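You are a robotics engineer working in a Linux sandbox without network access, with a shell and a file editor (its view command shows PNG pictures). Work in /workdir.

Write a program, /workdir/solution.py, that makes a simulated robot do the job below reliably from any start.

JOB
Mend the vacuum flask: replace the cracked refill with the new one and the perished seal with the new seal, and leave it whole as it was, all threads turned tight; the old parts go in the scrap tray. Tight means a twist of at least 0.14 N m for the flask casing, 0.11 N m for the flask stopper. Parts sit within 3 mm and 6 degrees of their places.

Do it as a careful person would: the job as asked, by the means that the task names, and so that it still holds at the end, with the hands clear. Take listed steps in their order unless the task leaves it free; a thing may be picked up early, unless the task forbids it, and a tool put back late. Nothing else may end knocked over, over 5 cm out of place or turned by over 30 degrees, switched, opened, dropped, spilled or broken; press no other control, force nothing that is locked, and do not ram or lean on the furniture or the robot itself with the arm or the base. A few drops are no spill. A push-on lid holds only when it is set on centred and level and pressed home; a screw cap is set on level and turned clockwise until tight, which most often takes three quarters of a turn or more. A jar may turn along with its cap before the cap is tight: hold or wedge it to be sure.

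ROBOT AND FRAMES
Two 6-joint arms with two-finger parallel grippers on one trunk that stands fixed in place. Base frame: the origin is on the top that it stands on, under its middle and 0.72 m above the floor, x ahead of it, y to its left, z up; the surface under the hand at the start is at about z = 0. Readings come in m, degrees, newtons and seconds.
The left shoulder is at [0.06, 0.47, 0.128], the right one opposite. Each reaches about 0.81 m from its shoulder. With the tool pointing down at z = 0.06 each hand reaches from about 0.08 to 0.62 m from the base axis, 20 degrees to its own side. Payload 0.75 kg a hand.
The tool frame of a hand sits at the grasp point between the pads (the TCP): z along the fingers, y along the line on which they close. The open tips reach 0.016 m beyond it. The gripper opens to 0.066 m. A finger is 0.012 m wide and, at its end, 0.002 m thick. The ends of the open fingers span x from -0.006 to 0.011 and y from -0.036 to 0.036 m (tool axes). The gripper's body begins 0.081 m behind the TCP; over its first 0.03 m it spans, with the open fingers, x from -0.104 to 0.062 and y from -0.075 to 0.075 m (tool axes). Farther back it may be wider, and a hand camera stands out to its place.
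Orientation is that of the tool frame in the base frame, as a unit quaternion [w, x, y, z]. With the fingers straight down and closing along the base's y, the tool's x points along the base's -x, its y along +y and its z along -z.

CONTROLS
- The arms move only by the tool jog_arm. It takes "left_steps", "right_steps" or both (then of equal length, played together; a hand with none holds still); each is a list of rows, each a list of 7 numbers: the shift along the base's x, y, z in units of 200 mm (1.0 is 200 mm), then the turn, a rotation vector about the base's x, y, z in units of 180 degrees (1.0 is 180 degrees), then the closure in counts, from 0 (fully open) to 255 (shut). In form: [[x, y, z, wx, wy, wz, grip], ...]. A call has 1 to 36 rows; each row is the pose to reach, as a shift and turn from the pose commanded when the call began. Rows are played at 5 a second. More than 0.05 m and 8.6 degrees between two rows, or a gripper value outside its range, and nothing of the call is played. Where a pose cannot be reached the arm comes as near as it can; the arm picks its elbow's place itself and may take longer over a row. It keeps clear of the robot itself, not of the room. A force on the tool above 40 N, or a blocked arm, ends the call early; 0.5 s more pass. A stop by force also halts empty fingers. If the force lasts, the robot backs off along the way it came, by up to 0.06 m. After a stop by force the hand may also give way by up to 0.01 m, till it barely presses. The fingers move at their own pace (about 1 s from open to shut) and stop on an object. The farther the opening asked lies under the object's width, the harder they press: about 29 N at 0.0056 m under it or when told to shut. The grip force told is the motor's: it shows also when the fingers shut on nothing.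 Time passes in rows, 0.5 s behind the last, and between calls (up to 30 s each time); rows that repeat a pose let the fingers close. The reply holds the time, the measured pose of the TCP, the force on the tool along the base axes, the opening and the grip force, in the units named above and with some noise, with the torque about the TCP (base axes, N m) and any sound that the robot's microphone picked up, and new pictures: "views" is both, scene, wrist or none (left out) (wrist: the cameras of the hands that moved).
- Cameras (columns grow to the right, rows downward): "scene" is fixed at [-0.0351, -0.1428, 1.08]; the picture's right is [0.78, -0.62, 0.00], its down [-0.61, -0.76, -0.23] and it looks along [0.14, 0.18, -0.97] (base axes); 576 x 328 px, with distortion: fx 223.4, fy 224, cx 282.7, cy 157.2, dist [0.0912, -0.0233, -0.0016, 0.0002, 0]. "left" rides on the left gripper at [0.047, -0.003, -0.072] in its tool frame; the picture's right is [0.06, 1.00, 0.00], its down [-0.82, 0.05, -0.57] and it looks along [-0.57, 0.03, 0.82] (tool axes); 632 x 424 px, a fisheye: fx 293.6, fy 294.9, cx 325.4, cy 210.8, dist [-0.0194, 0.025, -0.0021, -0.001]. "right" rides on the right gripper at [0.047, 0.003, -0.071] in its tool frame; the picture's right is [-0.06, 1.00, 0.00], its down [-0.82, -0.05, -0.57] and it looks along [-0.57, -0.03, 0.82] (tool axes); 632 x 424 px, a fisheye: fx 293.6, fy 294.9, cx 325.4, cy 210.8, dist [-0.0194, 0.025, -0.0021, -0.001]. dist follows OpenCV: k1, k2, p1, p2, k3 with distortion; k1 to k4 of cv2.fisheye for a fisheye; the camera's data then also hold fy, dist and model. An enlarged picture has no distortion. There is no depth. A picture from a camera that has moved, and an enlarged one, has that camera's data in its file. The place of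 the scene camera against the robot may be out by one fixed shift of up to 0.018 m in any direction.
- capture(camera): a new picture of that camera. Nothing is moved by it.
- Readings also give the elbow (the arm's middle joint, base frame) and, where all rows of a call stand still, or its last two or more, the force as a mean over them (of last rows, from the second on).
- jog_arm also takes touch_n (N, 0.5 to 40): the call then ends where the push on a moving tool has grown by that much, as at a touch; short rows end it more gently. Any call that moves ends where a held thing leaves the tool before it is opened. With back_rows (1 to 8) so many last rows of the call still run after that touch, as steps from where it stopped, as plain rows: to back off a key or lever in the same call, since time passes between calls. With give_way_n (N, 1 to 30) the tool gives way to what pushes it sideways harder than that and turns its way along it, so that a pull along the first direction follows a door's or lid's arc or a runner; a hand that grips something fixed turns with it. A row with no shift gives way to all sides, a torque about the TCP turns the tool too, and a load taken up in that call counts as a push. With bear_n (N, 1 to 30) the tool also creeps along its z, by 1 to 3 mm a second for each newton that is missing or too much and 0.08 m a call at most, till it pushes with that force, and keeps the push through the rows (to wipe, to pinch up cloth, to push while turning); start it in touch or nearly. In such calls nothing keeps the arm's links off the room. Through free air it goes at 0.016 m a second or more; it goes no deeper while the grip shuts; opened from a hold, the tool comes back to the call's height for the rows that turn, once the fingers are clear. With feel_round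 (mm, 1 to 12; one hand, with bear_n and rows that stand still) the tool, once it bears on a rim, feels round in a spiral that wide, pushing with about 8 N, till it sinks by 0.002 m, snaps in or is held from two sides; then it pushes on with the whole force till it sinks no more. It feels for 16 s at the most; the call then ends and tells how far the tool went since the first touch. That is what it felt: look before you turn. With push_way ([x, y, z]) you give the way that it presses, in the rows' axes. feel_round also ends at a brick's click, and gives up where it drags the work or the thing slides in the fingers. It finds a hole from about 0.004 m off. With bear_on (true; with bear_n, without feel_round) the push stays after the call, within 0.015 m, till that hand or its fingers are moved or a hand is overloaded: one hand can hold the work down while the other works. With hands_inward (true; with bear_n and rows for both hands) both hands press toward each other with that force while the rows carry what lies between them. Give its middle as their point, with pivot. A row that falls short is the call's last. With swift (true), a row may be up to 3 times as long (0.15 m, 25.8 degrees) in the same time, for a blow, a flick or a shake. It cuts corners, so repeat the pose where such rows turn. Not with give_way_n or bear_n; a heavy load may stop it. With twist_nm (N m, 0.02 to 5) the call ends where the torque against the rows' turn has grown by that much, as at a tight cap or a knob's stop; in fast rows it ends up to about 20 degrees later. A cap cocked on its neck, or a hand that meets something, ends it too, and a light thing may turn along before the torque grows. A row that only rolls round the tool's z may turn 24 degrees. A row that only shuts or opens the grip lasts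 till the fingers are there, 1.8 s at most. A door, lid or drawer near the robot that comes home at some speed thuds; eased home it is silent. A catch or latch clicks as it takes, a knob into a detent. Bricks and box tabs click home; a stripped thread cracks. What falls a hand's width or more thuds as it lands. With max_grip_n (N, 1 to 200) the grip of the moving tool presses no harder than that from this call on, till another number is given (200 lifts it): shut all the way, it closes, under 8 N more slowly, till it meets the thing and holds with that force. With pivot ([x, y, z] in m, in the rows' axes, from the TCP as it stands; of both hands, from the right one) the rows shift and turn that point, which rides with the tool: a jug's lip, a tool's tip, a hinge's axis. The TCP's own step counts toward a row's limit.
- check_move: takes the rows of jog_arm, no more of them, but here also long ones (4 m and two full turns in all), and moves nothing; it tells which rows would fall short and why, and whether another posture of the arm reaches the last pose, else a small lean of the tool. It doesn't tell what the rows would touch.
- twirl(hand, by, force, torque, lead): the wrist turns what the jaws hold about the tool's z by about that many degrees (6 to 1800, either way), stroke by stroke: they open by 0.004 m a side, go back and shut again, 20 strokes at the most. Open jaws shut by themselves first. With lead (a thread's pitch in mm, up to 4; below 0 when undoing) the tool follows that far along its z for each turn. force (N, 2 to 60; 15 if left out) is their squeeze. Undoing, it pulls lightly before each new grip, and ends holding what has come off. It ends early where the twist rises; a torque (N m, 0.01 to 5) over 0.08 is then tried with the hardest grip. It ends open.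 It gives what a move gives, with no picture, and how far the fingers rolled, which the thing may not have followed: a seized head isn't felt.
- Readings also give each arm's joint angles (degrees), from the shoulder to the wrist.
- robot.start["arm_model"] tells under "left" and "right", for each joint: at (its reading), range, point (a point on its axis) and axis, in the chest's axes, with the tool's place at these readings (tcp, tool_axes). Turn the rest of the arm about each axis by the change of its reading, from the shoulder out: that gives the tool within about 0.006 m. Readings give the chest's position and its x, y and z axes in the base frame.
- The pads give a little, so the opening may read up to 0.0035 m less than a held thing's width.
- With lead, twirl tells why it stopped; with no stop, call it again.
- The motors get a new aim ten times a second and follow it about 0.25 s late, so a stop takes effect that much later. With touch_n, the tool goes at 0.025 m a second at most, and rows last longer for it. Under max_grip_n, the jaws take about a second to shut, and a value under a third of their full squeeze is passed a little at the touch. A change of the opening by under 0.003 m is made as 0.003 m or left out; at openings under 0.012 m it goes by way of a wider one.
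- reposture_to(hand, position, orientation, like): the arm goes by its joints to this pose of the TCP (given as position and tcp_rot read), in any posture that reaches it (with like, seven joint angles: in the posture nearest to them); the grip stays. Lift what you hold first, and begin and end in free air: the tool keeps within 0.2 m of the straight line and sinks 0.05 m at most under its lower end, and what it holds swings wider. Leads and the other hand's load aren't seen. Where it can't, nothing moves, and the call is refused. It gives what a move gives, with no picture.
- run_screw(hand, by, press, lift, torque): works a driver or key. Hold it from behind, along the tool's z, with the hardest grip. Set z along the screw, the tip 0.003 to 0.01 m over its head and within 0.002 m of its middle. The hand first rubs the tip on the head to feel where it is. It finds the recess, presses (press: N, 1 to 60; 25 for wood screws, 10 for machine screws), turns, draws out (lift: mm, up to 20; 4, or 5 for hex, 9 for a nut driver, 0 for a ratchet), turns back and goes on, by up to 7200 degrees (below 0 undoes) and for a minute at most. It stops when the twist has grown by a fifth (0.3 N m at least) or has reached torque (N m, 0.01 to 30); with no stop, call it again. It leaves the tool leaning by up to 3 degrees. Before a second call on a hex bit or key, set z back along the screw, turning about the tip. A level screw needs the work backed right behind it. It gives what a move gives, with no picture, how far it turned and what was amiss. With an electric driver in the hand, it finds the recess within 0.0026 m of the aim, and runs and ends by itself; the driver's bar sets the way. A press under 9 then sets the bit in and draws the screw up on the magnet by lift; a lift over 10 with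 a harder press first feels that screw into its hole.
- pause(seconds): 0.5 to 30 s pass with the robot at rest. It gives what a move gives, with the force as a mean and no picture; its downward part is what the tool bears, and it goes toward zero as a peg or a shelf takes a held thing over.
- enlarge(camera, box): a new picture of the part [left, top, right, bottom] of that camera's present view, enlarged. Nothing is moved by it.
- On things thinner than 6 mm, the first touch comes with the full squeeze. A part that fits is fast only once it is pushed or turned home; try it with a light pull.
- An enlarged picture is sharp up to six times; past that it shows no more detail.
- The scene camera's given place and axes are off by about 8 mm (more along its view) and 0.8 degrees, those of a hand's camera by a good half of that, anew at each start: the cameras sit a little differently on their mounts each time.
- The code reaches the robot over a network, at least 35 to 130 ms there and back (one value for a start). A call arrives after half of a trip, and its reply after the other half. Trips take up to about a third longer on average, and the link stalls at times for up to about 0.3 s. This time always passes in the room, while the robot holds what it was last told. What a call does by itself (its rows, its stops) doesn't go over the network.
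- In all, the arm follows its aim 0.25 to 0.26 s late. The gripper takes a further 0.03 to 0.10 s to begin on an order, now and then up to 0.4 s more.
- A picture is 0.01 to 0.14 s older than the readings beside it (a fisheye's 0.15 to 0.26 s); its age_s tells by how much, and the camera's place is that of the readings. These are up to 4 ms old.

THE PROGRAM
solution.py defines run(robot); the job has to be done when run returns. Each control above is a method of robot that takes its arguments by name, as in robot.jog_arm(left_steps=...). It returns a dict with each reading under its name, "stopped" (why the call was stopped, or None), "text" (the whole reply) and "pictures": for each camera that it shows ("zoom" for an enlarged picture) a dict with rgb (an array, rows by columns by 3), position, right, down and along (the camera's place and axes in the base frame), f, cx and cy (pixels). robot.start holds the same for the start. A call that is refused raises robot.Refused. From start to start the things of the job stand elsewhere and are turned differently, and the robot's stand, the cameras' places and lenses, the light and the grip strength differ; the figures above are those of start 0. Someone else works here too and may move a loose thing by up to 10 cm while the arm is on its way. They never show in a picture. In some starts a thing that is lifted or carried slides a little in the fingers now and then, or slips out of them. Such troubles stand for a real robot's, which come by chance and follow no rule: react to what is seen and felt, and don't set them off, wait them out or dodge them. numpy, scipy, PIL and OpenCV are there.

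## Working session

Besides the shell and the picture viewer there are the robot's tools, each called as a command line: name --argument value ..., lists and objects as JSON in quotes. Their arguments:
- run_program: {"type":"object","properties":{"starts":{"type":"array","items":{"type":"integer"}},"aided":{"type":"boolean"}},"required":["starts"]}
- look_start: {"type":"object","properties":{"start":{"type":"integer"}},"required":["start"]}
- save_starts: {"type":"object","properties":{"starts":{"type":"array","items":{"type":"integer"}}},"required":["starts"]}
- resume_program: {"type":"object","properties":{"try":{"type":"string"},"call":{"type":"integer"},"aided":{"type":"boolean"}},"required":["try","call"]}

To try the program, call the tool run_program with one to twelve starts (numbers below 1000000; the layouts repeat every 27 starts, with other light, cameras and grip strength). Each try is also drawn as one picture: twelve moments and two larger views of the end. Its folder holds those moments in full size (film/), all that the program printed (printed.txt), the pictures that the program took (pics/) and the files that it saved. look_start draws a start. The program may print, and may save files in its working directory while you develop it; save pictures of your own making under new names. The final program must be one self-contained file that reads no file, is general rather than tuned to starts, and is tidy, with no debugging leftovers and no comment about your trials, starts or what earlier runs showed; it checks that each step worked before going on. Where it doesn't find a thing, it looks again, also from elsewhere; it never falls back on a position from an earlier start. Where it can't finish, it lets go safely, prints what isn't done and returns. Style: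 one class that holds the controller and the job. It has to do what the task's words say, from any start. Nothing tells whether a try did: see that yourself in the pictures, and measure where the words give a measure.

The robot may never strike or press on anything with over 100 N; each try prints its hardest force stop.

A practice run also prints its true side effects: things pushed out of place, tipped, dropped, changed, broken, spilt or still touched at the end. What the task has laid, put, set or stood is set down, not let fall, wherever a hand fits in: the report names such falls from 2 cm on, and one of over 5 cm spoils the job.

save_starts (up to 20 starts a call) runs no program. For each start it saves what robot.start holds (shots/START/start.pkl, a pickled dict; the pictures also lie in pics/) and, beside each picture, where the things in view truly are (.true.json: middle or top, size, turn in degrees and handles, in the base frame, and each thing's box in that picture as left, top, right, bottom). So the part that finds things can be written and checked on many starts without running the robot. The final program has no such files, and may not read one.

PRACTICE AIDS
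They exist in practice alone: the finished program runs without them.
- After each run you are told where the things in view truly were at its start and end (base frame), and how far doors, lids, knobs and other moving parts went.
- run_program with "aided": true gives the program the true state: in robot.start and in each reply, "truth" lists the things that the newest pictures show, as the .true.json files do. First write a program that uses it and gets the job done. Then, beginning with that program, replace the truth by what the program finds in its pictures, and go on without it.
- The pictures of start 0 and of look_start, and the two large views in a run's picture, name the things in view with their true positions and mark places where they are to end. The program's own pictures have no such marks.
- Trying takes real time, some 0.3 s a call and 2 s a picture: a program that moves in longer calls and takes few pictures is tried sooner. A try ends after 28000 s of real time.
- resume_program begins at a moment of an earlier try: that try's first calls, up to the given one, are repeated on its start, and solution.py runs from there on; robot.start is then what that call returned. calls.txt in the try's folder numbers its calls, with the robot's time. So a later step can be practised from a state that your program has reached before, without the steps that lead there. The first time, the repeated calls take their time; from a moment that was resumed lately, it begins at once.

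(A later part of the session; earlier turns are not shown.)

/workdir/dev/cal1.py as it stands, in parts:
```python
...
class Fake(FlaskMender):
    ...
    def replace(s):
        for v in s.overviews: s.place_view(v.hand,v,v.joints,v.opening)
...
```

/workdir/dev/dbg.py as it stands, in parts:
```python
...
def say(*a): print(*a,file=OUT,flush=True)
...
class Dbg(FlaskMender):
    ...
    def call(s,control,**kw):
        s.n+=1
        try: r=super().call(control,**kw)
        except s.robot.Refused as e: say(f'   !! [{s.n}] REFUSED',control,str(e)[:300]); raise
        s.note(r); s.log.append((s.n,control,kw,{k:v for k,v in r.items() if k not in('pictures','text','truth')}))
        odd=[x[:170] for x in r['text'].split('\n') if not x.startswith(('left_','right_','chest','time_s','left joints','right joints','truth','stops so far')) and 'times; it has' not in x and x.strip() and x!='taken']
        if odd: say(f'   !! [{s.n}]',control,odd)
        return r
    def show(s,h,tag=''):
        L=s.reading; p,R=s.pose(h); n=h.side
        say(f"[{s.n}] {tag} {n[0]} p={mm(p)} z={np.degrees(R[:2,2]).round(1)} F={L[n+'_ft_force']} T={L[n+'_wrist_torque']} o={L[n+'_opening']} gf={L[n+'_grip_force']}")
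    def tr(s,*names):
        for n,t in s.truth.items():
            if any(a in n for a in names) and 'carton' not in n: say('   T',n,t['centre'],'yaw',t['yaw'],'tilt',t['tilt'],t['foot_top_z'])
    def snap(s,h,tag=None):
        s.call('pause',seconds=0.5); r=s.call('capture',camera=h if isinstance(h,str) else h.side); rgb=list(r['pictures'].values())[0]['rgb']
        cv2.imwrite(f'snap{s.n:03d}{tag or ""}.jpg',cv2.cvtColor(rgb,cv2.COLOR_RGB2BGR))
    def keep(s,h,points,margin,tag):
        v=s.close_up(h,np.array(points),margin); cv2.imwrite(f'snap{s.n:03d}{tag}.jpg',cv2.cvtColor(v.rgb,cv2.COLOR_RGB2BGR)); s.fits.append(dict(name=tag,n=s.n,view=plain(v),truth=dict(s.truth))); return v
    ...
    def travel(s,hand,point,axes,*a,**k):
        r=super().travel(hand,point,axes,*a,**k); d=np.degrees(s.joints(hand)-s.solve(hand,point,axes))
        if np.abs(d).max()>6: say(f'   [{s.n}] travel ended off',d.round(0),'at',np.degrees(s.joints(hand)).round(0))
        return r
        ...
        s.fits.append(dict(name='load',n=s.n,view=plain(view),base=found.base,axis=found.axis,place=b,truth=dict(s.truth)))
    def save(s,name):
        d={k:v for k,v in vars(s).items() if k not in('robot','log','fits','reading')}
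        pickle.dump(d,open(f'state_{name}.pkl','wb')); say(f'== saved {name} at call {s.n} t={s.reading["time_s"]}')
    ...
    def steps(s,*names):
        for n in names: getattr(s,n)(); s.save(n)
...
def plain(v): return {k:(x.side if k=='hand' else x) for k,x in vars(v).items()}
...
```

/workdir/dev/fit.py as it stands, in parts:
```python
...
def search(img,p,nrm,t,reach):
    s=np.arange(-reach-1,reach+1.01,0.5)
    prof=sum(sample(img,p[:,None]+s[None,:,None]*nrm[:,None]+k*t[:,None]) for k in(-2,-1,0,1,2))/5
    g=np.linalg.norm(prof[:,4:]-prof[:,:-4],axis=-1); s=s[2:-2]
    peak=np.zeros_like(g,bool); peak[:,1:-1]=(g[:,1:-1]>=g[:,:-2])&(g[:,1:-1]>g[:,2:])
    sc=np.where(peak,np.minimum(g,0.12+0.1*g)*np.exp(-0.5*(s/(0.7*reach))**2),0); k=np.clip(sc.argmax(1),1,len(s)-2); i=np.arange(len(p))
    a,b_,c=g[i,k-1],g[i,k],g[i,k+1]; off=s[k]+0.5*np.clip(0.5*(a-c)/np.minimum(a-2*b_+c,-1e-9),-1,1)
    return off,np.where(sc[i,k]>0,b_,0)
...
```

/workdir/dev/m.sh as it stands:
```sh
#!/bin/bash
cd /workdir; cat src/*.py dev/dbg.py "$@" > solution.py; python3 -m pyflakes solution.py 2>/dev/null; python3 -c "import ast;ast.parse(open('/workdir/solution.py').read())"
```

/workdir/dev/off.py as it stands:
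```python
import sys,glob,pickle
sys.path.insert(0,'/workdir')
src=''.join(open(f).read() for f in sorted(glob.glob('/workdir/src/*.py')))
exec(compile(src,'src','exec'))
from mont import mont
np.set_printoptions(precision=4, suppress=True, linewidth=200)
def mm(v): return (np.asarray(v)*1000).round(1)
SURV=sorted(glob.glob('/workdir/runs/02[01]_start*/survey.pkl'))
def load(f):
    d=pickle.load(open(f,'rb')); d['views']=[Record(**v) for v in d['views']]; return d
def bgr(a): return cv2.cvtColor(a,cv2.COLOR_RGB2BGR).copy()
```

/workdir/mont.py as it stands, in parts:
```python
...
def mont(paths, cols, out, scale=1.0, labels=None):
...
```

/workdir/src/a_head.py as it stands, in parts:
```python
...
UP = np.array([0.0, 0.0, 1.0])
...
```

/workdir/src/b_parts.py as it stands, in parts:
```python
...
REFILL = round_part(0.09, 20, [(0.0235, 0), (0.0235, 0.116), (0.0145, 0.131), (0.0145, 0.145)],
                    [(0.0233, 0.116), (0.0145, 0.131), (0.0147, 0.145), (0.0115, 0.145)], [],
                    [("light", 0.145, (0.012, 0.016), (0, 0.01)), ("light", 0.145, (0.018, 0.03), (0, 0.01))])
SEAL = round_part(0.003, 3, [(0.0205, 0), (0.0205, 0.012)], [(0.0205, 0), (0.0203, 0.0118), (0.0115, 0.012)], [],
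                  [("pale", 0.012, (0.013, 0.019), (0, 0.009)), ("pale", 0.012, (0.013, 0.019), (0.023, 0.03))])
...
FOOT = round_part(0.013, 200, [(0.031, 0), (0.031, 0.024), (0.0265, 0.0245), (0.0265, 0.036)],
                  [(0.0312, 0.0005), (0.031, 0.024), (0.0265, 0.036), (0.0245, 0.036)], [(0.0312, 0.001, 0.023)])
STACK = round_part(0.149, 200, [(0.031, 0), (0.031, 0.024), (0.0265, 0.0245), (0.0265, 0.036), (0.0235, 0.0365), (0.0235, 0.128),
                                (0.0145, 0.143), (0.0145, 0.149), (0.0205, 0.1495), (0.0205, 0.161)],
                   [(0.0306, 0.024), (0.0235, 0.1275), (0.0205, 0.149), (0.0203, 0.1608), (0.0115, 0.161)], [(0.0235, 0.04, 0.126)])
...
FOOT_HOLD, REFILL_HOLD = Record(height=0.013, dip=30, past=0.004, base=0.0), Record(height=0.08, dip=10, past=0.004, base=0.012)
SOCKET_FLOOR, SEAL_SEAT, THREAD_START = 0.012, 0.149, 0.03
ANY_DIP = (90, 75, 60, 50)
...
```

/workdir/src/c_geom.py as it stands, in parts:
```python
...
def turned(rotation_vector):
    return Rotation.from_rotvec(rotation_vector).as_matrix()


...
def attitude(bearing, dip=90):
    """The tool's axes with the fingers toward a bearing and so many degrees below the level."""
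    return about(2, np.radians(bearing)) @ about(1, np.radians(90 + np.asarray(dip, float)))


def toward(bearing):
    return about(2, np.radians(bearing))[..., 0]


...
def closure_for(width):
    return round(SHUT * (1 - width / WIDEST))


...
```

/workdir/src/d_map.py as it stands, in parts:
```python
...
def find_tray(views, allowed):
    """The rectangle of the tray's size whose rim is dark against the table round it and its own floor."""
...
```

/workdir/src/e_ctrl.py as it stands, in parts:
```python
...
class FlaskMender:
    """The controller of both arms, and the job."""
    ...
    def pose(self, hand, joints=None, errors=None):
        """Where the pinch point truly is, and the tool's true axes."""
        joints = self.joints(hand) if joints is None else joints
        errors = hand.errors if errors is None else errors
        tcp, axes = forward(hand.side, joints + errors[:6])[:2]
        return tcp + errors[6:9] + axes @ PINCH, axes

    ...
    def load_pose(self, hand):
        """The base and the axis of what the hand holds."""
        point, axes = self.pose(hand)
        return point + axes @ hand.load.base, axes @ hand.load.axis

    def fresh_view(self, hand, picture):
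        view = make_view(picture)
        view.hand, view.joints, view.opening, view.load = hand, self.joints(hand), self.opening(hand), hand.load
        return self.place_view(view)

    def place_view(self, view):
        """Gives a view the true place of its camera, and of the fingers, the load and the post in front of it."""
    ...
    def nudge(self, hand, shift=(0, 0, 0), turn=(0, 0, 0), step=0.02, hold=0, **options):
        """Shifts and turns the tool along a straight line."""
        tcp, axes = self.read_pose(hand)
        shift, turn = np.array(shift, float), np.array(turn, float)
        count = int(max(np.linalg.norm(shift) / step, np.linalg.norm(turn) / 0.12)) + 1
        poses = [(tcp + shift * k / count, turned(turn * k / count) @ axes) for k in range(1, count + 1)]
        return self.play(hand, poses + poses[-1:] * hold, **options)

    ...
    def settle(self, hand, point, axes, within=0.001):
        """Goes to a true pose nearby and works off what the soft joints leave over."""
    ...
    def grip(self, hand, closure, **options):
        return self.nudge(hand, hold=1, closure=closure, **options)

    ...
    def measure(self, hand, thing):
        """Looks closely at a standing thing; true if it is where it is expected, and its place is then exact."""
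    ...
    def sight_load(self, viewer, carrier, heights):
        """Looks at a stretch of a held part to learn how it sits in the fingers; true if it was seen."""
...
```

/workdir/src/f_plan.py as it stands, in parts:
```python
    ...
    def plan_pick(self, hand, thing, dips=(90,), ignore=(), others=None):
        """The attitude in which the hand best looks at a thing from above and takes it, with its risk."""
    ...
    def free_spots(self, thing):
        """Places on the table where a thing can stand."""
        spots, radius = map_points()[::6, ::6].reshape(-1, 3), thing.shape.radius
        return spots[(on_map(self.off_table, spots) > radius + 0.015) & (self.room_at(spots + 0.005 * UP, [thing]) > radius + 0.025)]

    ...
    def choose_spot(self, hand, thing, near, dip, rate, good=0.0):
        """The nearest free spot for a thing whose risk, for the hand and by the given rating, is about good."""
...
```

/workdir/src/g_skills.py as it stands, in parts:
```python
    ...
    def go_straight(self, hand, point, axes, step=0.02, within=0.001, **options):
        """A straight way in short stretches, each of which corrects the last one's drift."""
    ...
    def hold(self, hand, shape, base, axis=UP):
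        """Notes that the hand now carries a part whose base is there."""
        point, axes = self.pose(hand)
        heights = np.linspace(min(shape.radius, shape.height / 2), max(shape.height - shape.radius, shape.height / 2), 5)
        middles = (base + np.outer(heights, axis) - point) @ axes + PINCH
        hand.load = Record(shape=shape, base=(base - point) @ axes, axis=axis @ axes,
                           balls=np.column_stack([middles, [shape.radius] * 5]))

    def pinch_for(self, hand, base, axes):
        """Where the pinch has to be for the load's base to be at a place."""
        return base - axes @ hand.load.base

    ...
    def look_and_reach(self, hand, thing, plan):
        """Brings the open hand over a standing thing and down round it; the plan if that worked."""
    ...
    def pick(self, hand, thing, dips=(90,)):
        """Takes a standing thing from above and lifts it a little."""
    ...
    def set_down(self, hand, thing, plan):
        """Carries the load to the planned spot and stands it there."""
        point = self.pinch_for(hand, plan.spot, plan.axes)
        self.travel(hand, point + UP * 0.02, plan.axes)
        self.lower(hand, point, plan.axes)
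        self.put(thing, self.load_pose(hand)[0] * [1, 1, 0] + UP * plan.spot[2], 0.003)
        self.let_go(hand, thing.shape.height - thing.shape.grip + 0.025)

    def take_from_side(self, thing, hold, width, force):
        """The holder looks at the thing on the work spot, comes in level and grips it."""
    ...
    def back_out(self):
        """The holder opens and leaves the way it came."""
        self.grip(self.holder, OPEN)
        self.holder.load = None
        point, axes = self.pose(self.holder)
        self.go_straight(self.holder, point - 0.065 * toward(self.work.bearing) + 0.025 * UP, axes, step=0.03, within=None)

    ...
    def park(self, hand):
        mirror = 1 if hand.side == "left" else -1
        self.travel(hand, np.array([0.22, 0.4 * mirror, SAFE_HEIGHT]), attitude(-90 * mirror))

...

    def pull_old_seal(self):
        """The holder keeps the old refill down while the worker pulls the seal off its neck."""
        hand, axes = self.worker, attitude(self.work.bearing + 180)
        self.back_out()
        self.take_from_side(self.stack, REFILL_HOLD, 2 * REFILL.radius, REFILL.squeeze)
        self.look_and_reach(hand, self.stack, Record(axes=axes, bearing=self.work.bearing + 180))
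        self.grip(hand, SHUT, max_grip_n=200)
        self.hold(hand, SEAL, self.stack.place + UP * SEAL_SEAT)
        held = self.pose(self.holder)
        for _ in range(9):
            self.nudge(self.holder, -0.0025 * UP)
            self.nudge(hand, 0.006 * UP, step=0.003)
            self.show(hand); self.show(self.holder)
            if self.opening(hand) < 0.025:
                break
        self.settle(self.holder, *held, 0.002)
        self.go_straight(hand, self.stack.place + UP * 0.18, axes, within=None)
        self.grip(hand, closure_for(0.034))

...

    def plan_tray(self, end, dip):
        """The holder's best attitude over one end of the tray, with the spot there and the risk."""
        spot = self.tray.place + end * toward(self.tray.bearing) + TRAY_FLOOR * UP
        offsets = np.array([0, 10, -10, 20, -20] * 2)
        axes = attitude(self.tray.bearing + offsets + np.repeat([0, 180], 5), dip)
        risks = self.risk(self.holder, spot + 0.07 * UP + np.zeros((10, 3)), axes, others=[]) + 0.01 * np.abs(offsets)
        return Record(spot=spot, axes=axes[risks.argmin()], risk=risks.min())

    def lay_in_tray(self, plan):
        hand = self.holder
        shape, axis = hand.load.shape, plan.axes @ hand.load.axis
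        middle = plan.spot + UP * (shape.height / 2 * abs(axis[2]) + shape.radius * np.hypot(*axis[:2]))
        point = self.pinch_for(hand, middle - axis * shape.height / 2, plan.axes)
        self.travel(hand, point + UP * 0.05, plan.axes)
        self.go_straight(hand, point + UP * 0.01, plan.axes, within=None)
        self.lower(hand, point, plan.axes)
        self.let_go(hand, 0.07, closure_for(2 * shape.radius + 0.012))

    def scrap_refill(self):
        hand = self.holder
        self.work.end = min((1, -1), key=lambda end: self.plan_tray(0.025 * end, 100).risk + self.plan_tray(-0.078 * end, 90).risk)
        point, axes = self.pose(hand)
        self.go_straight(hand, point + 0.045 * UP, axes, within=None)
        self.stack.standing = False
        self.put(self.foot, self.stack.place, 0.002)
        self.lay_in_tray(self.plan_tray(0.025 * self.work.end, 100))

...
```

```bash
cd /workdir; cut -c1-200 runs/026*/out.txt; python3 -c "
from mont import *; import glob
mont(sorted(glob.glob('runs/026*/snap*.jpg')+glob.glob('runs/026*/fit*.jpg'),key=lambda f:int(''.join(c for c in f.split('/')[-1][:7] if c.isdigit()))),5,'v/m.png',0.5)"
```

```text
   [167] fit l old refill 0.89 off [-0.6 -1.9  0.5] tilt [ 0.4 -0.4]
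   [172] fit l old refill 0.80 off [-0.3  0.4 -0.7] tilt [-0.2  0.2]
[177] grip l p=[ 239.2 -113.4   78.6] z=[ 16.3 -54. ] F=[-0.8, 4.0, 3.5] T=[0.13, 0.02, 0.05] o=0.046 gf=18.6
   [180] fit r old refill 0.88 off [ 0.  -0.5 -0.3] tilt [0.2 0.3]
   [184] fit r old refill 0.86 off [-0.2 -0.3 -0. ] tilt [0.1 0.3]
[190]  r p=[ 236.  -110.6  148.5] z=[-0.5 -0.7] F=[-1.3, -3.1, -4.4] T=[0.16, -0.12, -0.03] o=0.039 gf=32.5
[190]  l p=[ 238.3 -114.9   79.3] z=[ 16.2 -54.1] F=[-0.7, 1.1, 3.6] T=[0.11, 0.09, 0.03] o=0.046 gf=18.6
[192]  r p=[ 235.6 -111.6  150.6] z=[-0.6 -1. ] F=[-1.8, -3.3, -8.4] T=[0.17, -0.08, 0.03] o=0.039 gf=32.4
[192]  l p=[ 237.9 -116.1   81.3] z=[ 16.2 -54.2] F=[-1.6, 1.1, 6.9] T=[0.19, 0.06, 0.03] o=0.046 gf=18.6
[194]  r p=[ 236.4 -112.4  155.7] z=[-0.7 -1.3] F=[-0.8, -2.6, -8.8] T=[0.05, -0.07, -0.07] o=0.0348 gf=33.2
[194]  l p=[ 237.9 -118.4   84.7] z=[ 16.1 -54.4] F=[-1.4, 1.5, 8.0] T=[-0.2, 0.05, 0.04] o=0.046 gf=18.6
[196]  r p=[ 236.6 -112.5  158.4] z=[-0.8 -1.4] F=[-0.2, -4.5, -14.1] T=[0.35, -0.22, -0.2] o=0.0346 gf=33.4
[196]  l p=[ 238.2 -118.9   86.1] z=[ 16.2 -54.4] F=[-0.8, 1.6, 10.4] T=[-0.16, 0.15, 0.21] o=0.046 gf=18.5
   !! [198] jog_arm ['stopped in row 3 (right hand): the held thing left the tool; the commanded pose is now the measured one']
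[198]  r p=[ 237.8 -110.3  169.6] z=[-0.8 -1.1] F=[1.2, 0.4, 4.0] T=[-0.07, 0.01, 0.0] o=0.0072 gf=33.0
[198]  l p=[ 239.4 -117.6   76.9] z=[ 16.2 -54.3] F=[-0.9, 0.6, 0.2] T=[0.04, 0.0, -0.01] o=0.0458 gf=18.6
== saved pull_old_seal at call 202 t=301.9
[204]  r p=[ 237.5 -110.2  171.9] z=[-0.5 -1.1] F=[1.0, -0.3, -2.0] T=[0.07, -0.05, -0.03] o=0.0342 gf=0.1
   T flask foot [0.239, -0.119, 0.018] yaw -147.0 tilt 0 [0.0, 0.036]
   T cracked refill [0.238, -0.119, 0.085] yaw -155.0 tilt 1 [0.012, 0.158]
   T perished seal [0.242, -0.119, 0.174] yaw -50.0 tilt 124 [0.147, 0.202]
namespace(axes=array([[ 0.4215, -0.9068, -0.    ],
       [-0.9068, -0.4215,  0.    ],
       [-0.    ,  0.    , -1.    ]]), bearing=np.float64(114.93141717813755), dip=np.int64(90), risk=np.float64(0.4317736119332902), spot=array([-0.02, -0.17,  0.  ]))
   [204] route right gap 1 to [ -20.2 -170.4   18.7]
   !! [205] jog_arm ['heard: thud']
   !! [207] jog_arm ["stopped in row 4 (right hand): the force on the tool changed by as much as was asked; the commanded pose now lies on the row's line, as far along as the tool got"]
== saved hand_over_old_seal at call 211 t=322.7
   !! [221] jog_arm ["stopped in row 2 (left hand): the force on the tool changed by as much as was asked; the commanded pose now lies on the row's line, as far along as the tool got"]
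== saved scrap_refill at call 225 t=344.2
   T flask foot [0.238, -0.116, 0.018] yaw -147.0 tilt 0 [0.0, 0.036]
   T cracked refill [0.163, 0.196, 0.036] yaw -117.0 tilt 82 [-0.001, 0.073]
   T perished seal [0.299, -0.105, 0.006] yaw -117.0 tilt 0 [0.0, 0.012]
   [231] fit l old seal 0.00 off [ 1.3 -0.2 -1.1] tilt [-0.1  0. ]
   [231] fit l old seal 0.03 off [ 28.2 -33.9   7.3] tilt [-2.2  2.4]
Traceback (most recent call last):
  File "solution.py", line 1300, in run
    try: main(s)
         ~~~~^^^
  File "solution.py", line 1308, in main
    s.steps('scrap_seal'); s.snap(H); s.tr('perished','cracked','foot')
    ~~~~~~~^^^^^^^^^^^^^^
  File "solution.py", line 1295, in steps
    for n in names: getattr(s,n)(); s.save(n)
                    ~~~~~~~~~~~~^^
  File "solution.py", line 1219, in scrap_seal
    self.pick(self.holder, self.old_seal, ANY_DIP[:3])
    ~~~~~~~~~^^^^^^^^^^^^^^^^^^^^^^^^^^^^^^^^^^^^^^^^^
  File "solution.py", line 1035, in pick
    raise RuntimeError("not there")
RuntimeError: not there
```

```bash
cd /workdir; ls runs/026*/ runs/026*/film; python3 -c "
from mont import *; import glob
mont(sorted(glob.glob('runs/026*/snap*.jpg'))+sorted(glob.glob('runs/026*/fit18*.jpg'))[-1:],3,'v/m.png',0.7)"
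```

```text
runs/026_start27/:
calls.txt
film
film.png
fit167.jpg
fit172.jpg
fit180.jpg
fit184.jpg
fit231.jpg
log.pkl
out.txt
pics
printed.txt
snap204oldseal.jpg
snap227.jpg
solution.py
state_hand_over_old_seal.pkl
state_pull_old_seal.pkl
state_scrap_refill.pkl

runs/026_start27/film:
00_152s.png
01_162s.png
02_183s.png
03_195s.png
04_218s.png
05_230s.png
06_256s.png
07_270s.png
08_302s.png
09_318s.png
10_353s.png
11_354s.png
```

View /workdir/v/m.png

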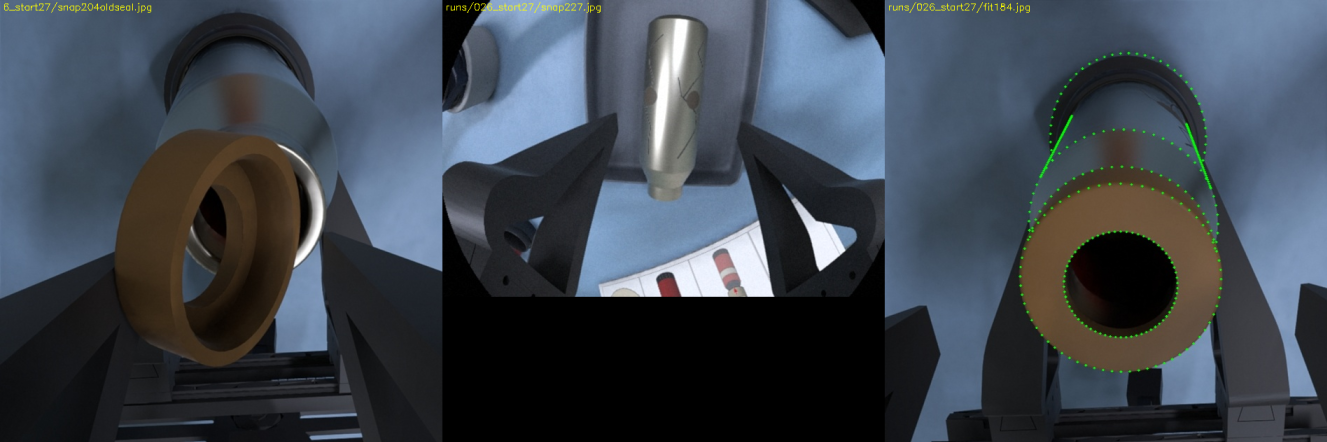

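```bash
cd /workdir && python3 -c "
import json
for t in json.load(open('shots/0/000_scene.true.json')) if 0 else []: pass
import glob
f=glob.glob('shots/0/**/*scene*.true.json',recursive=True)[0]; d=json.load(open(f))
for t in (d if isinstance(d,list) else list(d.values())[0]):
    if 'tray' in t['name']: print(t)
"
cat > dev/st.py <<'E'
from off import *
def state(path,call=None):
    d=pickle.load(open(path,'rb')); s=FlaskMender.__new__(FlaskMender); vars(s).update(d)
    for h in s.hands: h.errors=s.belief[h.slots[0]:h.slots[-1]+1]
    for t in s.things: t.place=s.belief[t.slots[0]:t.slots[-1]+1]
    import os
    s.reading={}
    for n,c,kw,r in pickle.load(open(os.path.dirname(path)+'/log.pkl','rb'))['log']:
        if n<=s.n: s.reading.update(r)
    for k in('debug_fit','debug_surprise','debug_peak','debug_load'): setattr(s,k,lambda *a:None)
    return s
E
cd dev && python3 - <<'E'
from st import *
s=state('/workdir/runs/026_start27/state_pull_old_seal.pkl')
print(s.tray)
for h in s.hands:
    vs=[s.place_view(v) for v in s.overviews if v.hand is h]; print(h.side,find_tray(vs,s.off_table>0.05), np.degrees(h.errors[:6]).round(1), mm(h.errors[6:9]))
spots=s.free_spots(s.old_seal); spots=spots[np.argsort(np.linalg.norm(spots-s.work.spot,axis=1))][:200:10]
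s.old_seal.standing=True
for p in spots:
    s.old_seal.place[:]=p; a=s.plan_pick(s.worker,s.old_seal); a2=s.plan_pick(s.worker,s.old_seal,others=[]); b=s.plan_pick(s.holder,s.old_seal,ANY_DIP[:3],others=[]); c=s.plan_pick(s.holder,s.old_seal,ANY_DIP,others=[],ignore=[s.stack])
    print(mm(p)[:2],'W %.2f alone %.2f'%(min(a.risk,99),min(a2.risk,99)),'H %.2f'%min(b.risk,99),b.dip,'nostack %.2f'%min(c.risk,99),c.dip)
E
```

```text
namespace(place=array([0.1325, 0.21  , 0.    ]), bearing=-27, merit=np.float32(0.22097522))
left namespace(place=array([0.1225, 0.22  , 0.    ]), bearing=-27, merit=np.float32(0.34687012)) [ 0.4  0.4  0.5 -2.8  1.   0.8] [-1.5 -1.   2.4]
right namespace(place=array([0.1275, 0.21  , 0.    ]), bearing=-27, merit=np.float32(0.34698367)) [ 1.2  0.1 -0.1 -3.1 -1.  -4.6] [-1.   2.5  0.6]
[175. -65.] W 18.56 alone 6.18 H 1.56 60 nostack 0.01 90
[160. -65.] W 23.93 alone 1.76 H 0.40 60 nostack 0.00 90
[325. -95.] W 5.52 alone 1.93 H 2.14 60 nostack 0.15 75
[310. -50.] W 11.51 alone 1.49 H 0.31 60 nostack 0.15 75
[250.  -5.] W 27.47 alone 0.16 H 0.20 90 nostack 0.00 90
[265.  -5.] W 25.21 alone 0.10 H 0.08 90 nostack 0.00 90
[160. -20.] W 33.71 alone 0.00 H 0.00 90 nostack 0.00 90
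[220.  10.] W 75.15 alone 0.00 H 0.00 90 nostack 0.00 90
[355. -80.] W 1.84 alone 0.93 H 1.46 60 nostack 0.30 60
[130. -35.] W 15.55 alone 0.00 H 0.00 90 nostack 0.00 90
[ 355. -170.] W 0.88 alone 0.88 H 99.00 90 nostack 0.66 50
[130. -20.] W 18.79 alone 0.01 H 0.03 90 nostack 0.03 90
[160.  10.] W 27.88 alone 0.00 H 0.00 90 nostack 0.00 90
[370. -50.] W 6.67 alone 6.67 H 0.81 60 nostack 0.42 50
[  85. -110.] W 1.81 alone 1.60 H 1.79 75 nostack 1.79 75
[ 85. -80.] W 2.33 alone 0.41 H 1.21 90 nostack 0.61 90
[ 370. -185.] W 0.10 alone 0.10 H 99.00 90 nostack 99.00 90
[340.  10.] W 3.73 alone 1.08 H 0.30 60 nostack 0.30 60
[235.  55.] W 30.31 alone 0.00 H 0.00 90 nostack 0.00 90
[  70. -140.] W 4.62 alone 4.62 H 1.36 60 nostack 1.36 60Traceback (most recent call last):
  File "<string>", line 6, in <module>
    for t in (d if isinstance(d,list) else list(d.values())[0]):
              ^^^^^^^^^^^^^^^^^^^^^^^^^^^^^^^^^^^^^^^^^^^^^^^^
TypeError: 'float' object is not iterable
```

```bash
cd /workdir && python3 - <<'E'
p='/workdir/src/g_skills.py'; t=open(p).read()
a=t.index("    def pull_old_seal"); b=t.index("    def plan_tray")
t=t[:a]+'''    def at_work(self, roll=0):
        """The worker's attitude over the work spot, clear of the holder."""
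        return attitude(self.work.bearing + 180 + roll)

    def reach_old_seal(self):
        self.back_out()
        self.take_from_side(self.stack, REFILL_HOLD, 2 * REFILL.radius, REFILL.squeeze)
        self.look_and_reach(self.worker, self.stack, Record(axes=self.at_work(), bearing=self.work.bearing + 180))

    def pull_old_seal(self):
        """The holder keeps the old refill down while the worker pulls the seal off its neck."""
        hand = self.worker
        self.grip(hand, closure_for(0.032), max_grip_n=200)
        self.hold(hand, SEAL, self.stack.place + UP * SEAL_SEAT)
        held = self.pose(self.holder)
        for _ in range(9):
            self.nudge(self.holder, -0.0035 * UP)
            self.nudge(hand, 0.006 * UP, step=0.003)
            self.show(hand); self.show(self.holder)
            if self.pose(hand)[0][2] - self.pose(self.holder)[0][2] > STACK.grip - held[0][2] + 0.012:
                break
        self.settle(self.holder, *held, 0.002)
        self.go_straight(hand, self.stack.place + UP * 0.18, self.at_work(), within=None)
        self.grip(hand, closure_for(0.036))
        self.sight_load(hand, hand, [0, SEAL.height])

    def step_back(self):
        hand = self.worker
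        self.travel(hand, self.stack.place + UP * 0.215 + 0.13 * toward(self.work.bearing), self.at_work())

    def hand_over_old_seal(self):
        hand = self.worker
        rate = lambda: self.plan_pick(self.holder, self.old_seal, ANY_DIP[:3], others=[]).risk
        plan = self.choose_spot(hand, self.old_seal, self.work.spot, 90, rate)
        say(plan.spot, plan.risk)
        self.set_down(hand, self.old_seal, plan)
        self.park(hand)

'''+t[b:]
t=t.replace('''        self.travel(hand, point + UP * 0.05, plan.axes)
''','''        self.travel(hand, point + UP * 0.09, plan.axes)
        self.traylook(hand)
''')
t=t.replace('''        self.work.end = min(''','''        self.tray = find_tray([self.place_view(view) for view in self.overviews if view.hand is hand], self.off_table > 0.05)
        self.work.end = min(''').replace("0.025 * end","0.017 * end").replace("0.025 * self.work.end","0.017 * self.work.end")
t+='''
    def align(self, hand, base, axes, within=0.0006):
        """Brings the load upright with its base at a place, in about this attitude; returns the hand's pose."""
        axes = turned(np.cross(axes @ hand.load.axis, UP)) @ axes
        point = self.pinch_for(hand, base, axes)
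        self.settle(hand, point, axes, within)
        return point, axes

    def regrip_foot(self):
        self.take_from_side(self.foot, FOOT_HOLD, 2 * FOOT.radius, 200)
        self.measure(self.holder, self.foot)
        self.hold(self.holder, FOOT, self.foot.place)

    def bring_refill(self):
        hand = self.worker
        self.pick(hand, self.refill)
        self.travel(hand, self.pinch_for(hand, self.foot.place + UP * 0.055, self.at_work()), self.at_work())
        self.align(hand, self.foot.place + UP * 0.044, self.at_work())
'''
open(p,'w').write(t)
p='/workdir/dev/dbg.py'; t=open(p).read()
t=t.replace("    def save(s,name):",'''    def traylook(s,h):
        s.call('pause',seconds=0.5); v=s.fresh_view(h,s.call('capture',camera=h.side)['pictures'][h.side]); s.fits.append(dict(name='tray',n=s.n,view=plain(v),truth=dict(s.truth)))
        cv2.imwrite(f'snap{s.n:03d}tray.jpg',cv2.cvtColor(v.rgb,cv2.COLOR_RGB2BGR)); say('   tray',s.tray,find_tray([v],s.off_table>0.05))
    def save(s,name):''')
open(p,'w').write(t)
E
cat > dev/x6.py <<'E'
def main(s):
    s.load('/workdir/runs/025_start27/state_park_casing.pkl')
    W,H=s.worker,s.holder
    s.steps('reach_old_seal','pull_old_seal'); s.show(W); s.tr('perished','cracked','foot')
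    s.steps('step_back','scrap_refill','hand_over_old_seal'); s.tr('perished','cracked','foot')
    s.steps('scrap_seal'); s.snap(H); s.tr('perished','cracked','foot')
    s.steps('regrip_foot','bring_refill'); s.keep(H,s.foot.place+np.outer([0.02,0.09],UP),0.035,'Hrefill'); s.keep(W,s.foot.place+np.outer([0.16,0.19],UP),0.03,'Wrefill'); s.tr('new refill','foot'); say(mm(s.foot.place),s.load_pose(W)); s.save('x')
E
dev/m.sh dev/x6.py
cat > dev/pics.sh <<'E'
#!/bin/bash
# usage: pics.sh run cols scale [numbers...]
cd /workdir; python3 - "$@" <<'P'
import sys,glob,re
from mont import mont
run,cols,scale,*ns=sys.argv[1:]
fs=glob.glob(f'runs/{run}*/snap*.jpg')+glob.glob(f'runs/{run}*/fit*.jpg')
num=lambda f:int(re.search(r'(\d{3})',f.split('/')[-1]).group(1))
fs=sorted([f for f in fs if not ns or str(num(f)) in ns],key=num)
mont(fs,int(cols),'v/m.png',float(scale),[f.split('/')[-1] for f in fs])
P
E
chmod +x dev/pics.sh
```

```text
(no output)
```

resume_program --try "025_start27" --call 160 --aided true

```text
start 27: the program ran to its end; ended at 365 s after 77 calls; force stops 0; side effects: none; picture: runs/027_start27/film.png
truly, at the start (base frame, m): flask foot middle [0.109, -0.063, 0.018], turned -128.0 degrees; new refill middle [0.13, -0.18, 0.073], turned 154.0 degrees; new seal middle [-0.007, -0.247, 0.006], turned 104.0 degrees; flask casing middle [0.109, -0.063, 0.103], turned -128.0 degrees; flask cup middle [0.109, -0.063, 0.179], turned -128.0 degrees; scrap tray top [0.128, 0.215, 0.004], turned -118.0 degrees; leaflet middle [0.479, 0.143, 0.133], turned -79.0 degrees; scrap tray middle [0.128, 0.215, 0.015], turned -118.0 degrees; mug middle [0.55, -0.37, 0.048], turned 110.0 degrees
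truly, at the end (base frame, m): flask foot middle [0.235, -0.114, 0.018], turned -148.0 degrees; new refill middle [0.13, -0.18, 0.073], turned 154.0 degrees; new seal middle [-0.007, -0.247, 0.006], turned 104.0 degrees; flask casing middle [0.271, -0.217, 0.079], turned -143.0 degrees; flask cup middle [0.271, -0.217, 0.155], turned -143.0 degrees; cracked refill middle [0.145, 0.209, 0.027], turned -118.0 degrees; perished seal middle [0.211, 0.18, 0.034], turned -87.0 degrees; scrap tray top [0.128, 0.215, 0.004], turned -118.0 degrees; scrap tray middle [0.128, 0.215, 0.015], turned -118.0 degrees; leaflet middle [0.479, 0.143, 0.133], turned -79.0 degrees
```

```bash
cd /workdir; cut -c1-200 runs/027*/out.txt
```

```text
   [167] fit l old refill 0.87 off [-0.6 -1.8  0.7] tilt [ 0.3 -0.2]
   [172] fit l old refill 0.81 off [-0.4  0.4 -0.8] tilt [-0.1  0.1]
[182] grip l p=[ 237.5 -113.8   79.2] z=[ 16.2 -54. ] F=[0.8, -1.6, 0.6] T=[0.02, 0.03, -0.02] o=0.046 gf=18.8
   [185] fit r old refill 0.90 off [-3.  -0.1 -0.5] tilt [-0.4  0.2]
   [189] fit r old refill 0.92 off [-0.3 -0.  -0.1] tilt [-0.1  0.2]
== saved reach_old_seal at call 191 t=288.0
[194]  r p=[ 235.6 -110.1  148.2] z=[-0.1 -0.5] F=[-1.8, -1.3, -3.8] T=[0.21, -0.12, -0.03] o=0.039 gf=32.3
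[194]  l p=[ 236.1 -113.9   79.6] z=[ 15.8 -54.2] F=[0.2, -0.9, 2.4] T=[0.16, 0.09, 0.05] o=0.046 gf=19.1
[196]  r p=[ 234.3 -112.1  150.2] z=[-0.5 -1.2] F=[-1.8, -3.8, -9.2] T=[0.15, -0.03, -0.03] o=0.039 gf=32.5
[196]  l p=[ 235.5 -114.7   81. ] z=[ 15.8 -54.3] F=[-1.8, -0.2, 6.6] T=[0.1, 0.01, 0.01] o=0.046 gf=18.8
[198]  r p=[ 235.1 -112.1  154.6] z=[-0.6 -1.4] F=[-2.1, -3.3, -12.3] T=[0.32, -0.28, -0.15] o=0.0357 gf=21.8
[198]  l p=[ 235.6 -115.9   83.2] z=[ 15.7 -54.5] F=[-1.7, 0.2, 10.2] T=[0.05, 0.11, 0.12] o=0.046 gf=18.8
[200]  r p=[ 235.6 -113.   158.7] z=[-0.7 -1.9] F=[-3.1, -5.0, -6.3] T=[0.19, -0.04, -0.01] o=0.0357 gf=22.2
[200]  l p=[ 236.3 -117.    82.3] z=[ 15.9 -54.5] F=[-0.2, 0.6, 5.4] T=[0.1, 0.06, -0.03] o=0.046 gf=18.9
   !! [201] jog_arm ['stopped in row 1 (right hand): the held thing left the tool; the commanded pose is now the measured one']
[202]  r p=[ 235.7 -111.8  164.7] z=[-0.8 -1.7] F=[-0.8, 0.2, -0.6] T=[0.0, -0.03, 0.0] o=0.0321 gf=0.8
[202]  l p=[ 237.  -115.9   78.5] z=[ 15.9 -54.4] F=[-0.7, -0.1, 0.4] T=[0.08, 0.07, 0.0] o=0.046 gf=18.4
   [207] load r sees r 0.30 base [ 238.3 -108.1  172.3] off [ 1.3 -0.2 -3.5] tilt [-2.2  0.9] was [0.3 0.5]
== saved pull_old_seal at call 207 t=305.4
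[207]  r p=[ 237.3 -108.2  174.6] z=[-0.4 -0.7] F=[0.9, 1.8, -2.4] T=[0.05, -0.03, -0.03] o=0.0363 gf=0.0
   T flask foot [0.235, -0.116, 0.018] yaw -147.0 tilt 0 [0.0, 0.036]
   T cracked refill [0.235, -0.115, 0.085] yaw -151.0 tilt 0 [0.012, 0.157]
   T perished seal [0.238, -0.107, 0.157] yaw -157.0 tilt 42 [0.133, 0.181]
== saved step_back at call 208 t=311.5
   tray namespace(place=array([0.1275, 0.22  , 0.    ]), bearing=-27, merit=np.float32(0.33223313)) namespace(place=array([0.115, 0.275, 0.   ]), bearing=60, merit=np.float32(0.08229702))
   !! [222] jog_arm ["stopped in row 5 (left hand): the force on the tool changed by as much as was asked; the commanded pose now lies on the row's line, as far along as the tool got"]
== saved scrap_refill at call 226 t=341.4
[ 0.205 -0.035  0.   ] 6.778753720431241e-05
== saved hand_over_old_seal at call 233 t=357.6
   T flask foot [0.235, -0.114, 0.018] yaw -148.0 tilt 0 [0.0, 0.036]
   T cracked refill [0.145, 0.209, 0.027] yaw -118.0 tilt 90 [-0.001, 0.055]
   T perished seal [0.211, 0.18, 0.034] yaw -87.0 tilt 57 [0.012, 0.056]
   [237] fit l old seal 0.00 off [-0.8 -1.2  0.2] tilt [0.1 0.1]
   [237] fit l old seal 0.00 off [ 1.1 -1.5  0.4] tilt [-0.3  0.5]
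Traceback (most recent call last):
  File "solution.py", line 1334, in run
    try: main(s)
         ~~~~^^^
  File "solution.py", line 1342, in main
    s.steps('scrap_seal'); s.snap(H); s.tr('perished','cracked','foot')
    ~~~~~~~^^^^^^^^^^^^^^
  File "solution.py", line 1329, in steps
    for n in names: getattr(s,n)(); s.save(n)
                    ~~~~~~~~~~~~^^
  File "solution.py", line 1232, in scrap_seal
    self.pick(self.holder, self.old_seal, ANY_DIP[:3])
    ~~~~~~~~~^^^^^^^^^^^^^^^^^^^^^^^^^^^^^^^^^^^^^^^^^
  File "solution.py", line 1035, in pick
    raise RuntimeError("not there")
RuntimeError: not there
```

```bash
cd /workdir; dev/pics.sh 027 3 0.7 189 207 215 216 217; ls runs/027*/*.jpg | xargs -n1 basename | tr '\n' ' '; cat dev/e1[2-4].py | head -50
```

```text
fit167.jpg fit172.jpg fit185.jpg fit189.jpg fit207.jpg fit237.jpg snap216tray.jpg def run(robot):
    b=Bot(robot,STATE); c=np.array([0.257,-0.204,0])
    R=b.pose(W)[1]; R=tool(np.degrees(np.arctan2(R[1,1],R[0,1]))-90,90)
    for z in (0.165,0.175,0.19,0.22,0.26,0.29,0.31):
        b.go(W,c+[0,0,z+0.016],R,step=0.008,tol=0.0015,tries=2); b.show(W); b.show(H); b.snap(H); b.tr('flask ','refill','seal','stopper')
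    b.snap('scene',W)
    b.call('enlarge',camera=H,box=[160,0,480,300])
    v=View(b.call('capture',camera='scene')['pictures']['scene']); u=v.project(c+[0,0,0.15])
    b.call('enlarge',camera='scene',box=[int(u[0]-70),int(u[1]-40),int(u[0]+70),int(u[1]+40)])
    b.save()
def run(robot):
    b=Bot(robot,STATE); c=np.array([0.262,-0.202,0]); pk=np.array([0.30,-0.38,0])
    R=b.pose(W)[1]
    b.go(W,pk+[0,0,0.32],R); b.go(W,pk+[0,0,0.16],R,tol=0.002); b.snap(W); b.tr('casing')
    b.jog(W,[0,0,-0.03],step=0.003,touch_n=6); b.show(W); b.snap(W); b.tr('casing')
    b.grip(W,0); b.go(W,b.pose(W)[0]+[0,0,0.11],R,step=0.01); b.snap(W); b.tr('casing','cup')
    R=tool(azim(W,c),90,-30)
    b.go(W,c+[0,0,0.27],R); b.snap(W)
    b.go(W,c+[0,0,0.22],R,tol=0.001); b.snap(W); b.zoom(W,[c+[x,y,z] for x in(-.03,.03) for y in(-.03,.03) for z in(0.1,0.165)])
    b.go(W,c+[0,0,0.152+0.016],R,tol=0.0007,step=0.01); b.snap(W); b.show(W)
    b.grip(W,255,max_grip_n=15,views='wrist'); b.tr('cracked','perished')
    for k in range(4):
        b.jog(W,[0,0,0.006],hold=2,views='wrist'); b.show(W); b.tr('cracked','perished','foot')
    b.save()
def run(robot):
    b=Bot(robot,STATE); c=np.array([0.262,-0.202,0])
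    azh=azim(H,c)-22; Rh=tool(azh,30)
    b.grip(H,0); b.tip(H,c-0.05*hv(azh)+[0,0,0.02],Rh); b.tip(H,c-0.05*hv(azh)+[0,0,0.08],tool(azh,12),tol=0.001); b.snap(H)
    b.tip(H,c+0.004*hv(azh)+[0,0,0.08],tool(azh,12),tol=0.001,step=0.01); b.grip(H,255,max_grip_n=20,views='wrist'); b.tr('cracked','perished')
    for k in range(7):
        b.jog(W,[0,0,0.005],hold=2,views='wrist'); b.show(W); b.show(H); b.tr('cracked','perished')
        if b.truth['perished seal']['centre'][2]-b.truth['cracked refill']['centre'][2]>0.085: break
    b.jog(W,[0,0,0.05],views='wrist')
    b.jog(H,[0,0,0.05]); b.jog(H,-0.12*hv(azh),views='wrist'); b.tr('cracked','perished','foot')
    R=b.pose(W)[1]
    b.go(W,c+[0.0,-0.17,0.25],R); b.snap('scene')
    v=View(b.call('capture',camera='scene')['pictures']['scene'])
    for P in(c+[0,0,0.02],c-0.12*hv(azh)+[0,0,0.2]):
        u=v.project(P); b.call('enlarge',camera='scene',box=[int(u[0]-45),int(u[1]-25),int(u[0]+45),int(u[1]+25)])
    b.zoom(H,hull(FLASK,c,UP)[:8]+[c+[0,0,0.05]])
    b.save()
```

View /workdir/v/m.png

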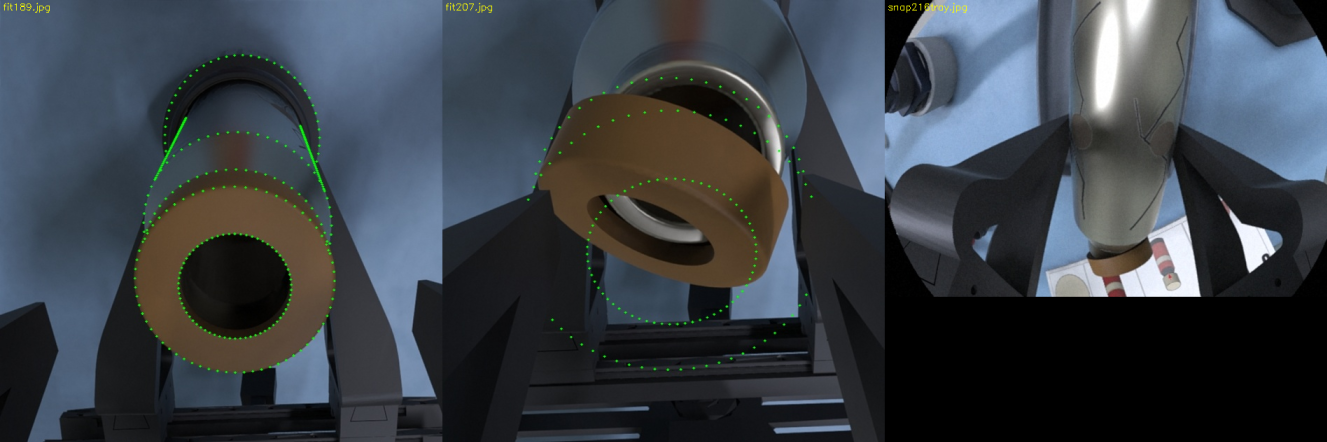

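```bash
cd /workdir && cat > dev/x7.py <<'E'
def main(s):
    s.load('/workdir/runs/027_start27/state_reach_old_seal.pkl')
    W,H=s.worker,s.holder
    s.settle(W,s.stack.place+UP*0.145,s.at_work())
    def t(tag):
        s.keep(W,[s.pose(W)[0]],0.035,tag); a=s.truth['perished seal']; b=s.truth['cracked refill']
        s.show(W); say('      H',mm(s.pose(H)[0]),s.reading[H.side+'_ft_force'],'seal-refill',mm(np.array(a['centre'])-b['centre']),'tilt',a['tilt'],b['centre'])
    s.grip(W,closure_for(0.036),max_grip_n=200); t('g')
    for k in range(8):
        s.nudge(H,-0.003*UP); s.nudge(W,0.005*UP,step=0.003); t(f'p{k}')
        if s.pose(W)[0][2]-s.pose(H)[0][2]>0.085: break
E
dev/m.sh dev/x7.py
```

```text
(no output)
```

resume_program --try "027_start27" --call 191 --aided true

```text
start 27: the program ran to its end; ended at 318 s after 38 calls; force stops 0; side effects: vac refill old is still touched; picture: runs/028_start27/film.png
truly, at the start (base frame, m): flask foot middle [0.109, -0.063, 0.018], turned -128.0 degrees; new refill middle [0.13, -0.18, 0.073], turned 154.0 degrees; new seal middle [-0.007, -0.247, 0.006], turned 104.0 degrees; flask casing middle [0.109, -0.063, 0.103], turned -128.0 degrees; flask cup middle [0.109, -0.063, 0.179], turned -128.0 degrees; scrap tray top [0.128, 0.215, 0.004], turned -118.0 degrees; leaflet middle [0.479, 0.143, 0.133], turned -79.0 degrees; scrap tray middle [0.128, 0.215, 0.015], turned -118.0 degrees; mug middle [0.55, -0.37, 0.048], turned 110.0 degrees
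truly, at the end (base frame, m): flask foot middle [0.235, -0.115, 0.018], turned -147.0 degrees; new refill middle [0.13, -0.18, 0.073], turned 154.0 degrees; new seal middle [-0.007, -0.247, 0.006], turned 104.0 degrees; flask casing middle [0.271, -0.217, 0.079], turned -143.0 degrees; flask cup middle [0.271, -0.217, 0.155], turned -143.0 degrees; cracked refill middle [0.235, -0.116, 0.085], turned -151.0 degrees; perished seal middle [0.234, -0.116, 0.157], turned -151.0 degrees; scrap tray top [0.128, 0.215, 0.004], turned -118.0 degrees; leaflet middle [0.479, 0.143, 0.133], turned -79.0 degrees; scrap tray middle [0.128, 0.215, 0.015], turned -118.0 degrees; mug middle [0.55, -0.37, 0.048], turned 110.0 degrees
```

```bash
cd /workdir; cut -c1-200 runs/028*/out.txt; dev/pics.sh 028 4 0.5
```

```text
[201]  r p=[ 236.4 -110.4  144.6] z=[-0.2 -0.4] F=[0.4, 0.5, 0.0] T=[-0.19, 0.24, 0.03] o=0.039 gf=15.4
      H [ 237.3 -113.7   79.4] [-0.2, 0.0, 1.7] seal-refill [ 0.  0. 70.] tilt 1 [0.235, -0.113, 0.085]
[205]  r p=[ 236.2 -110.6  145.6] z=[-0.1 -0.5] F=[-0.9, -0.4, -4.6] T=[0.16, -0.03, -0.06] o=0.039 gf=15.1
      H [ 237.  -113.9   80. ] [-0.4, 0.1, 3.1] seal-refill [-1.  1. 71.] tilt 1 [0.235, -0.114, 0.085]
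   !! [207] jog_arm ['stopped in row 2 (right hand): the held thing left the tool; the commanded pose is now the measured one']
[209]  r p=[ 236.  -111.6  148.8] z=[-0.3 -0.9] F=[0.4, -1.7, -0.6] T=[0.02, -0.09, 0.0] o=0.0369 gf=4.4
      H [ 236.6 -114.5   81.8] [-0.2, -0.4, 0.4] seal-refill [-1. -1. 72.] tilt 1 [0.235, -0.114, 0.087]
[213]  r p=[ 235.3 -112.6  149.6] z=[-0.5 -1.2] F=[-0.5, -1.1, -4.1] T=[0.12, -0.11, -0.02] o=0.0369 gf=3.8
      H [ 236.1 -115.    82.5] [0.2, 0.6, 2.0] seal-refill [ 0. -1. 71.] tilt 0 [0.234, -0.115, 0.088]
[217]  r p=[ 234.8 -113.9  152.3] z=[-0.7 -1.6] F=[-1.8, -3.3, -7.4] T=[0.13, -0.03, -0.04] o=0.0369 gf=3.8
      H [ 235.7 -115.4   83.5] [-0.2, 2.4, 4.8] seal-refill [-1. -1. 72.] tilt 1 [0.234, -0.115, 0.089]
[221]  r p=[ 235.1 -113.9  156.6] z=[-0.8 -1.7] F=[-1.1, -1.7, -7.3] T=[0.16, -0.09, -0.02] o=0.0369 gf=4.3
      H [ 236.  -116.4   84.1] [-0.4, 1.1, 5.4] seal-refill [-1.  0. 72.] tilt 0 [0.234, -0.116, 0.09]
[225]  r p=[ 235.3 -114.2  160.9] z=[-0.8 -2. ] F=[0.0, -2.8, -6.8] T=[0.14, -0.09, -0.03] o=0.0369 gf=4.2
      H [ 235.9 -116.2   81.5] [-1.0, 2.8, 4.6] seal-refill [-1.  0. 73.] tilt 0 [0.234, -0.116, 0.087]
   !! [227] jog_arm ['stopped in row 2 (right hand): the held thing left the tool; the commanded pose is now the measured one']
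[229]  r p=[ 236.3 -112.1  167.3] z=[-0.6 -1.5] F=[-0.3, -0.3, 0.3] T=[0.0, 0.04, -0.03] o=0.0355 gf=0.1
      H [ 236.6 -116.1   79.4] [-0.5, 0.8, 1.5] seal-refill [-1.  0. 72.] tilt 0 [0.235, -0.116, 0.085]
```

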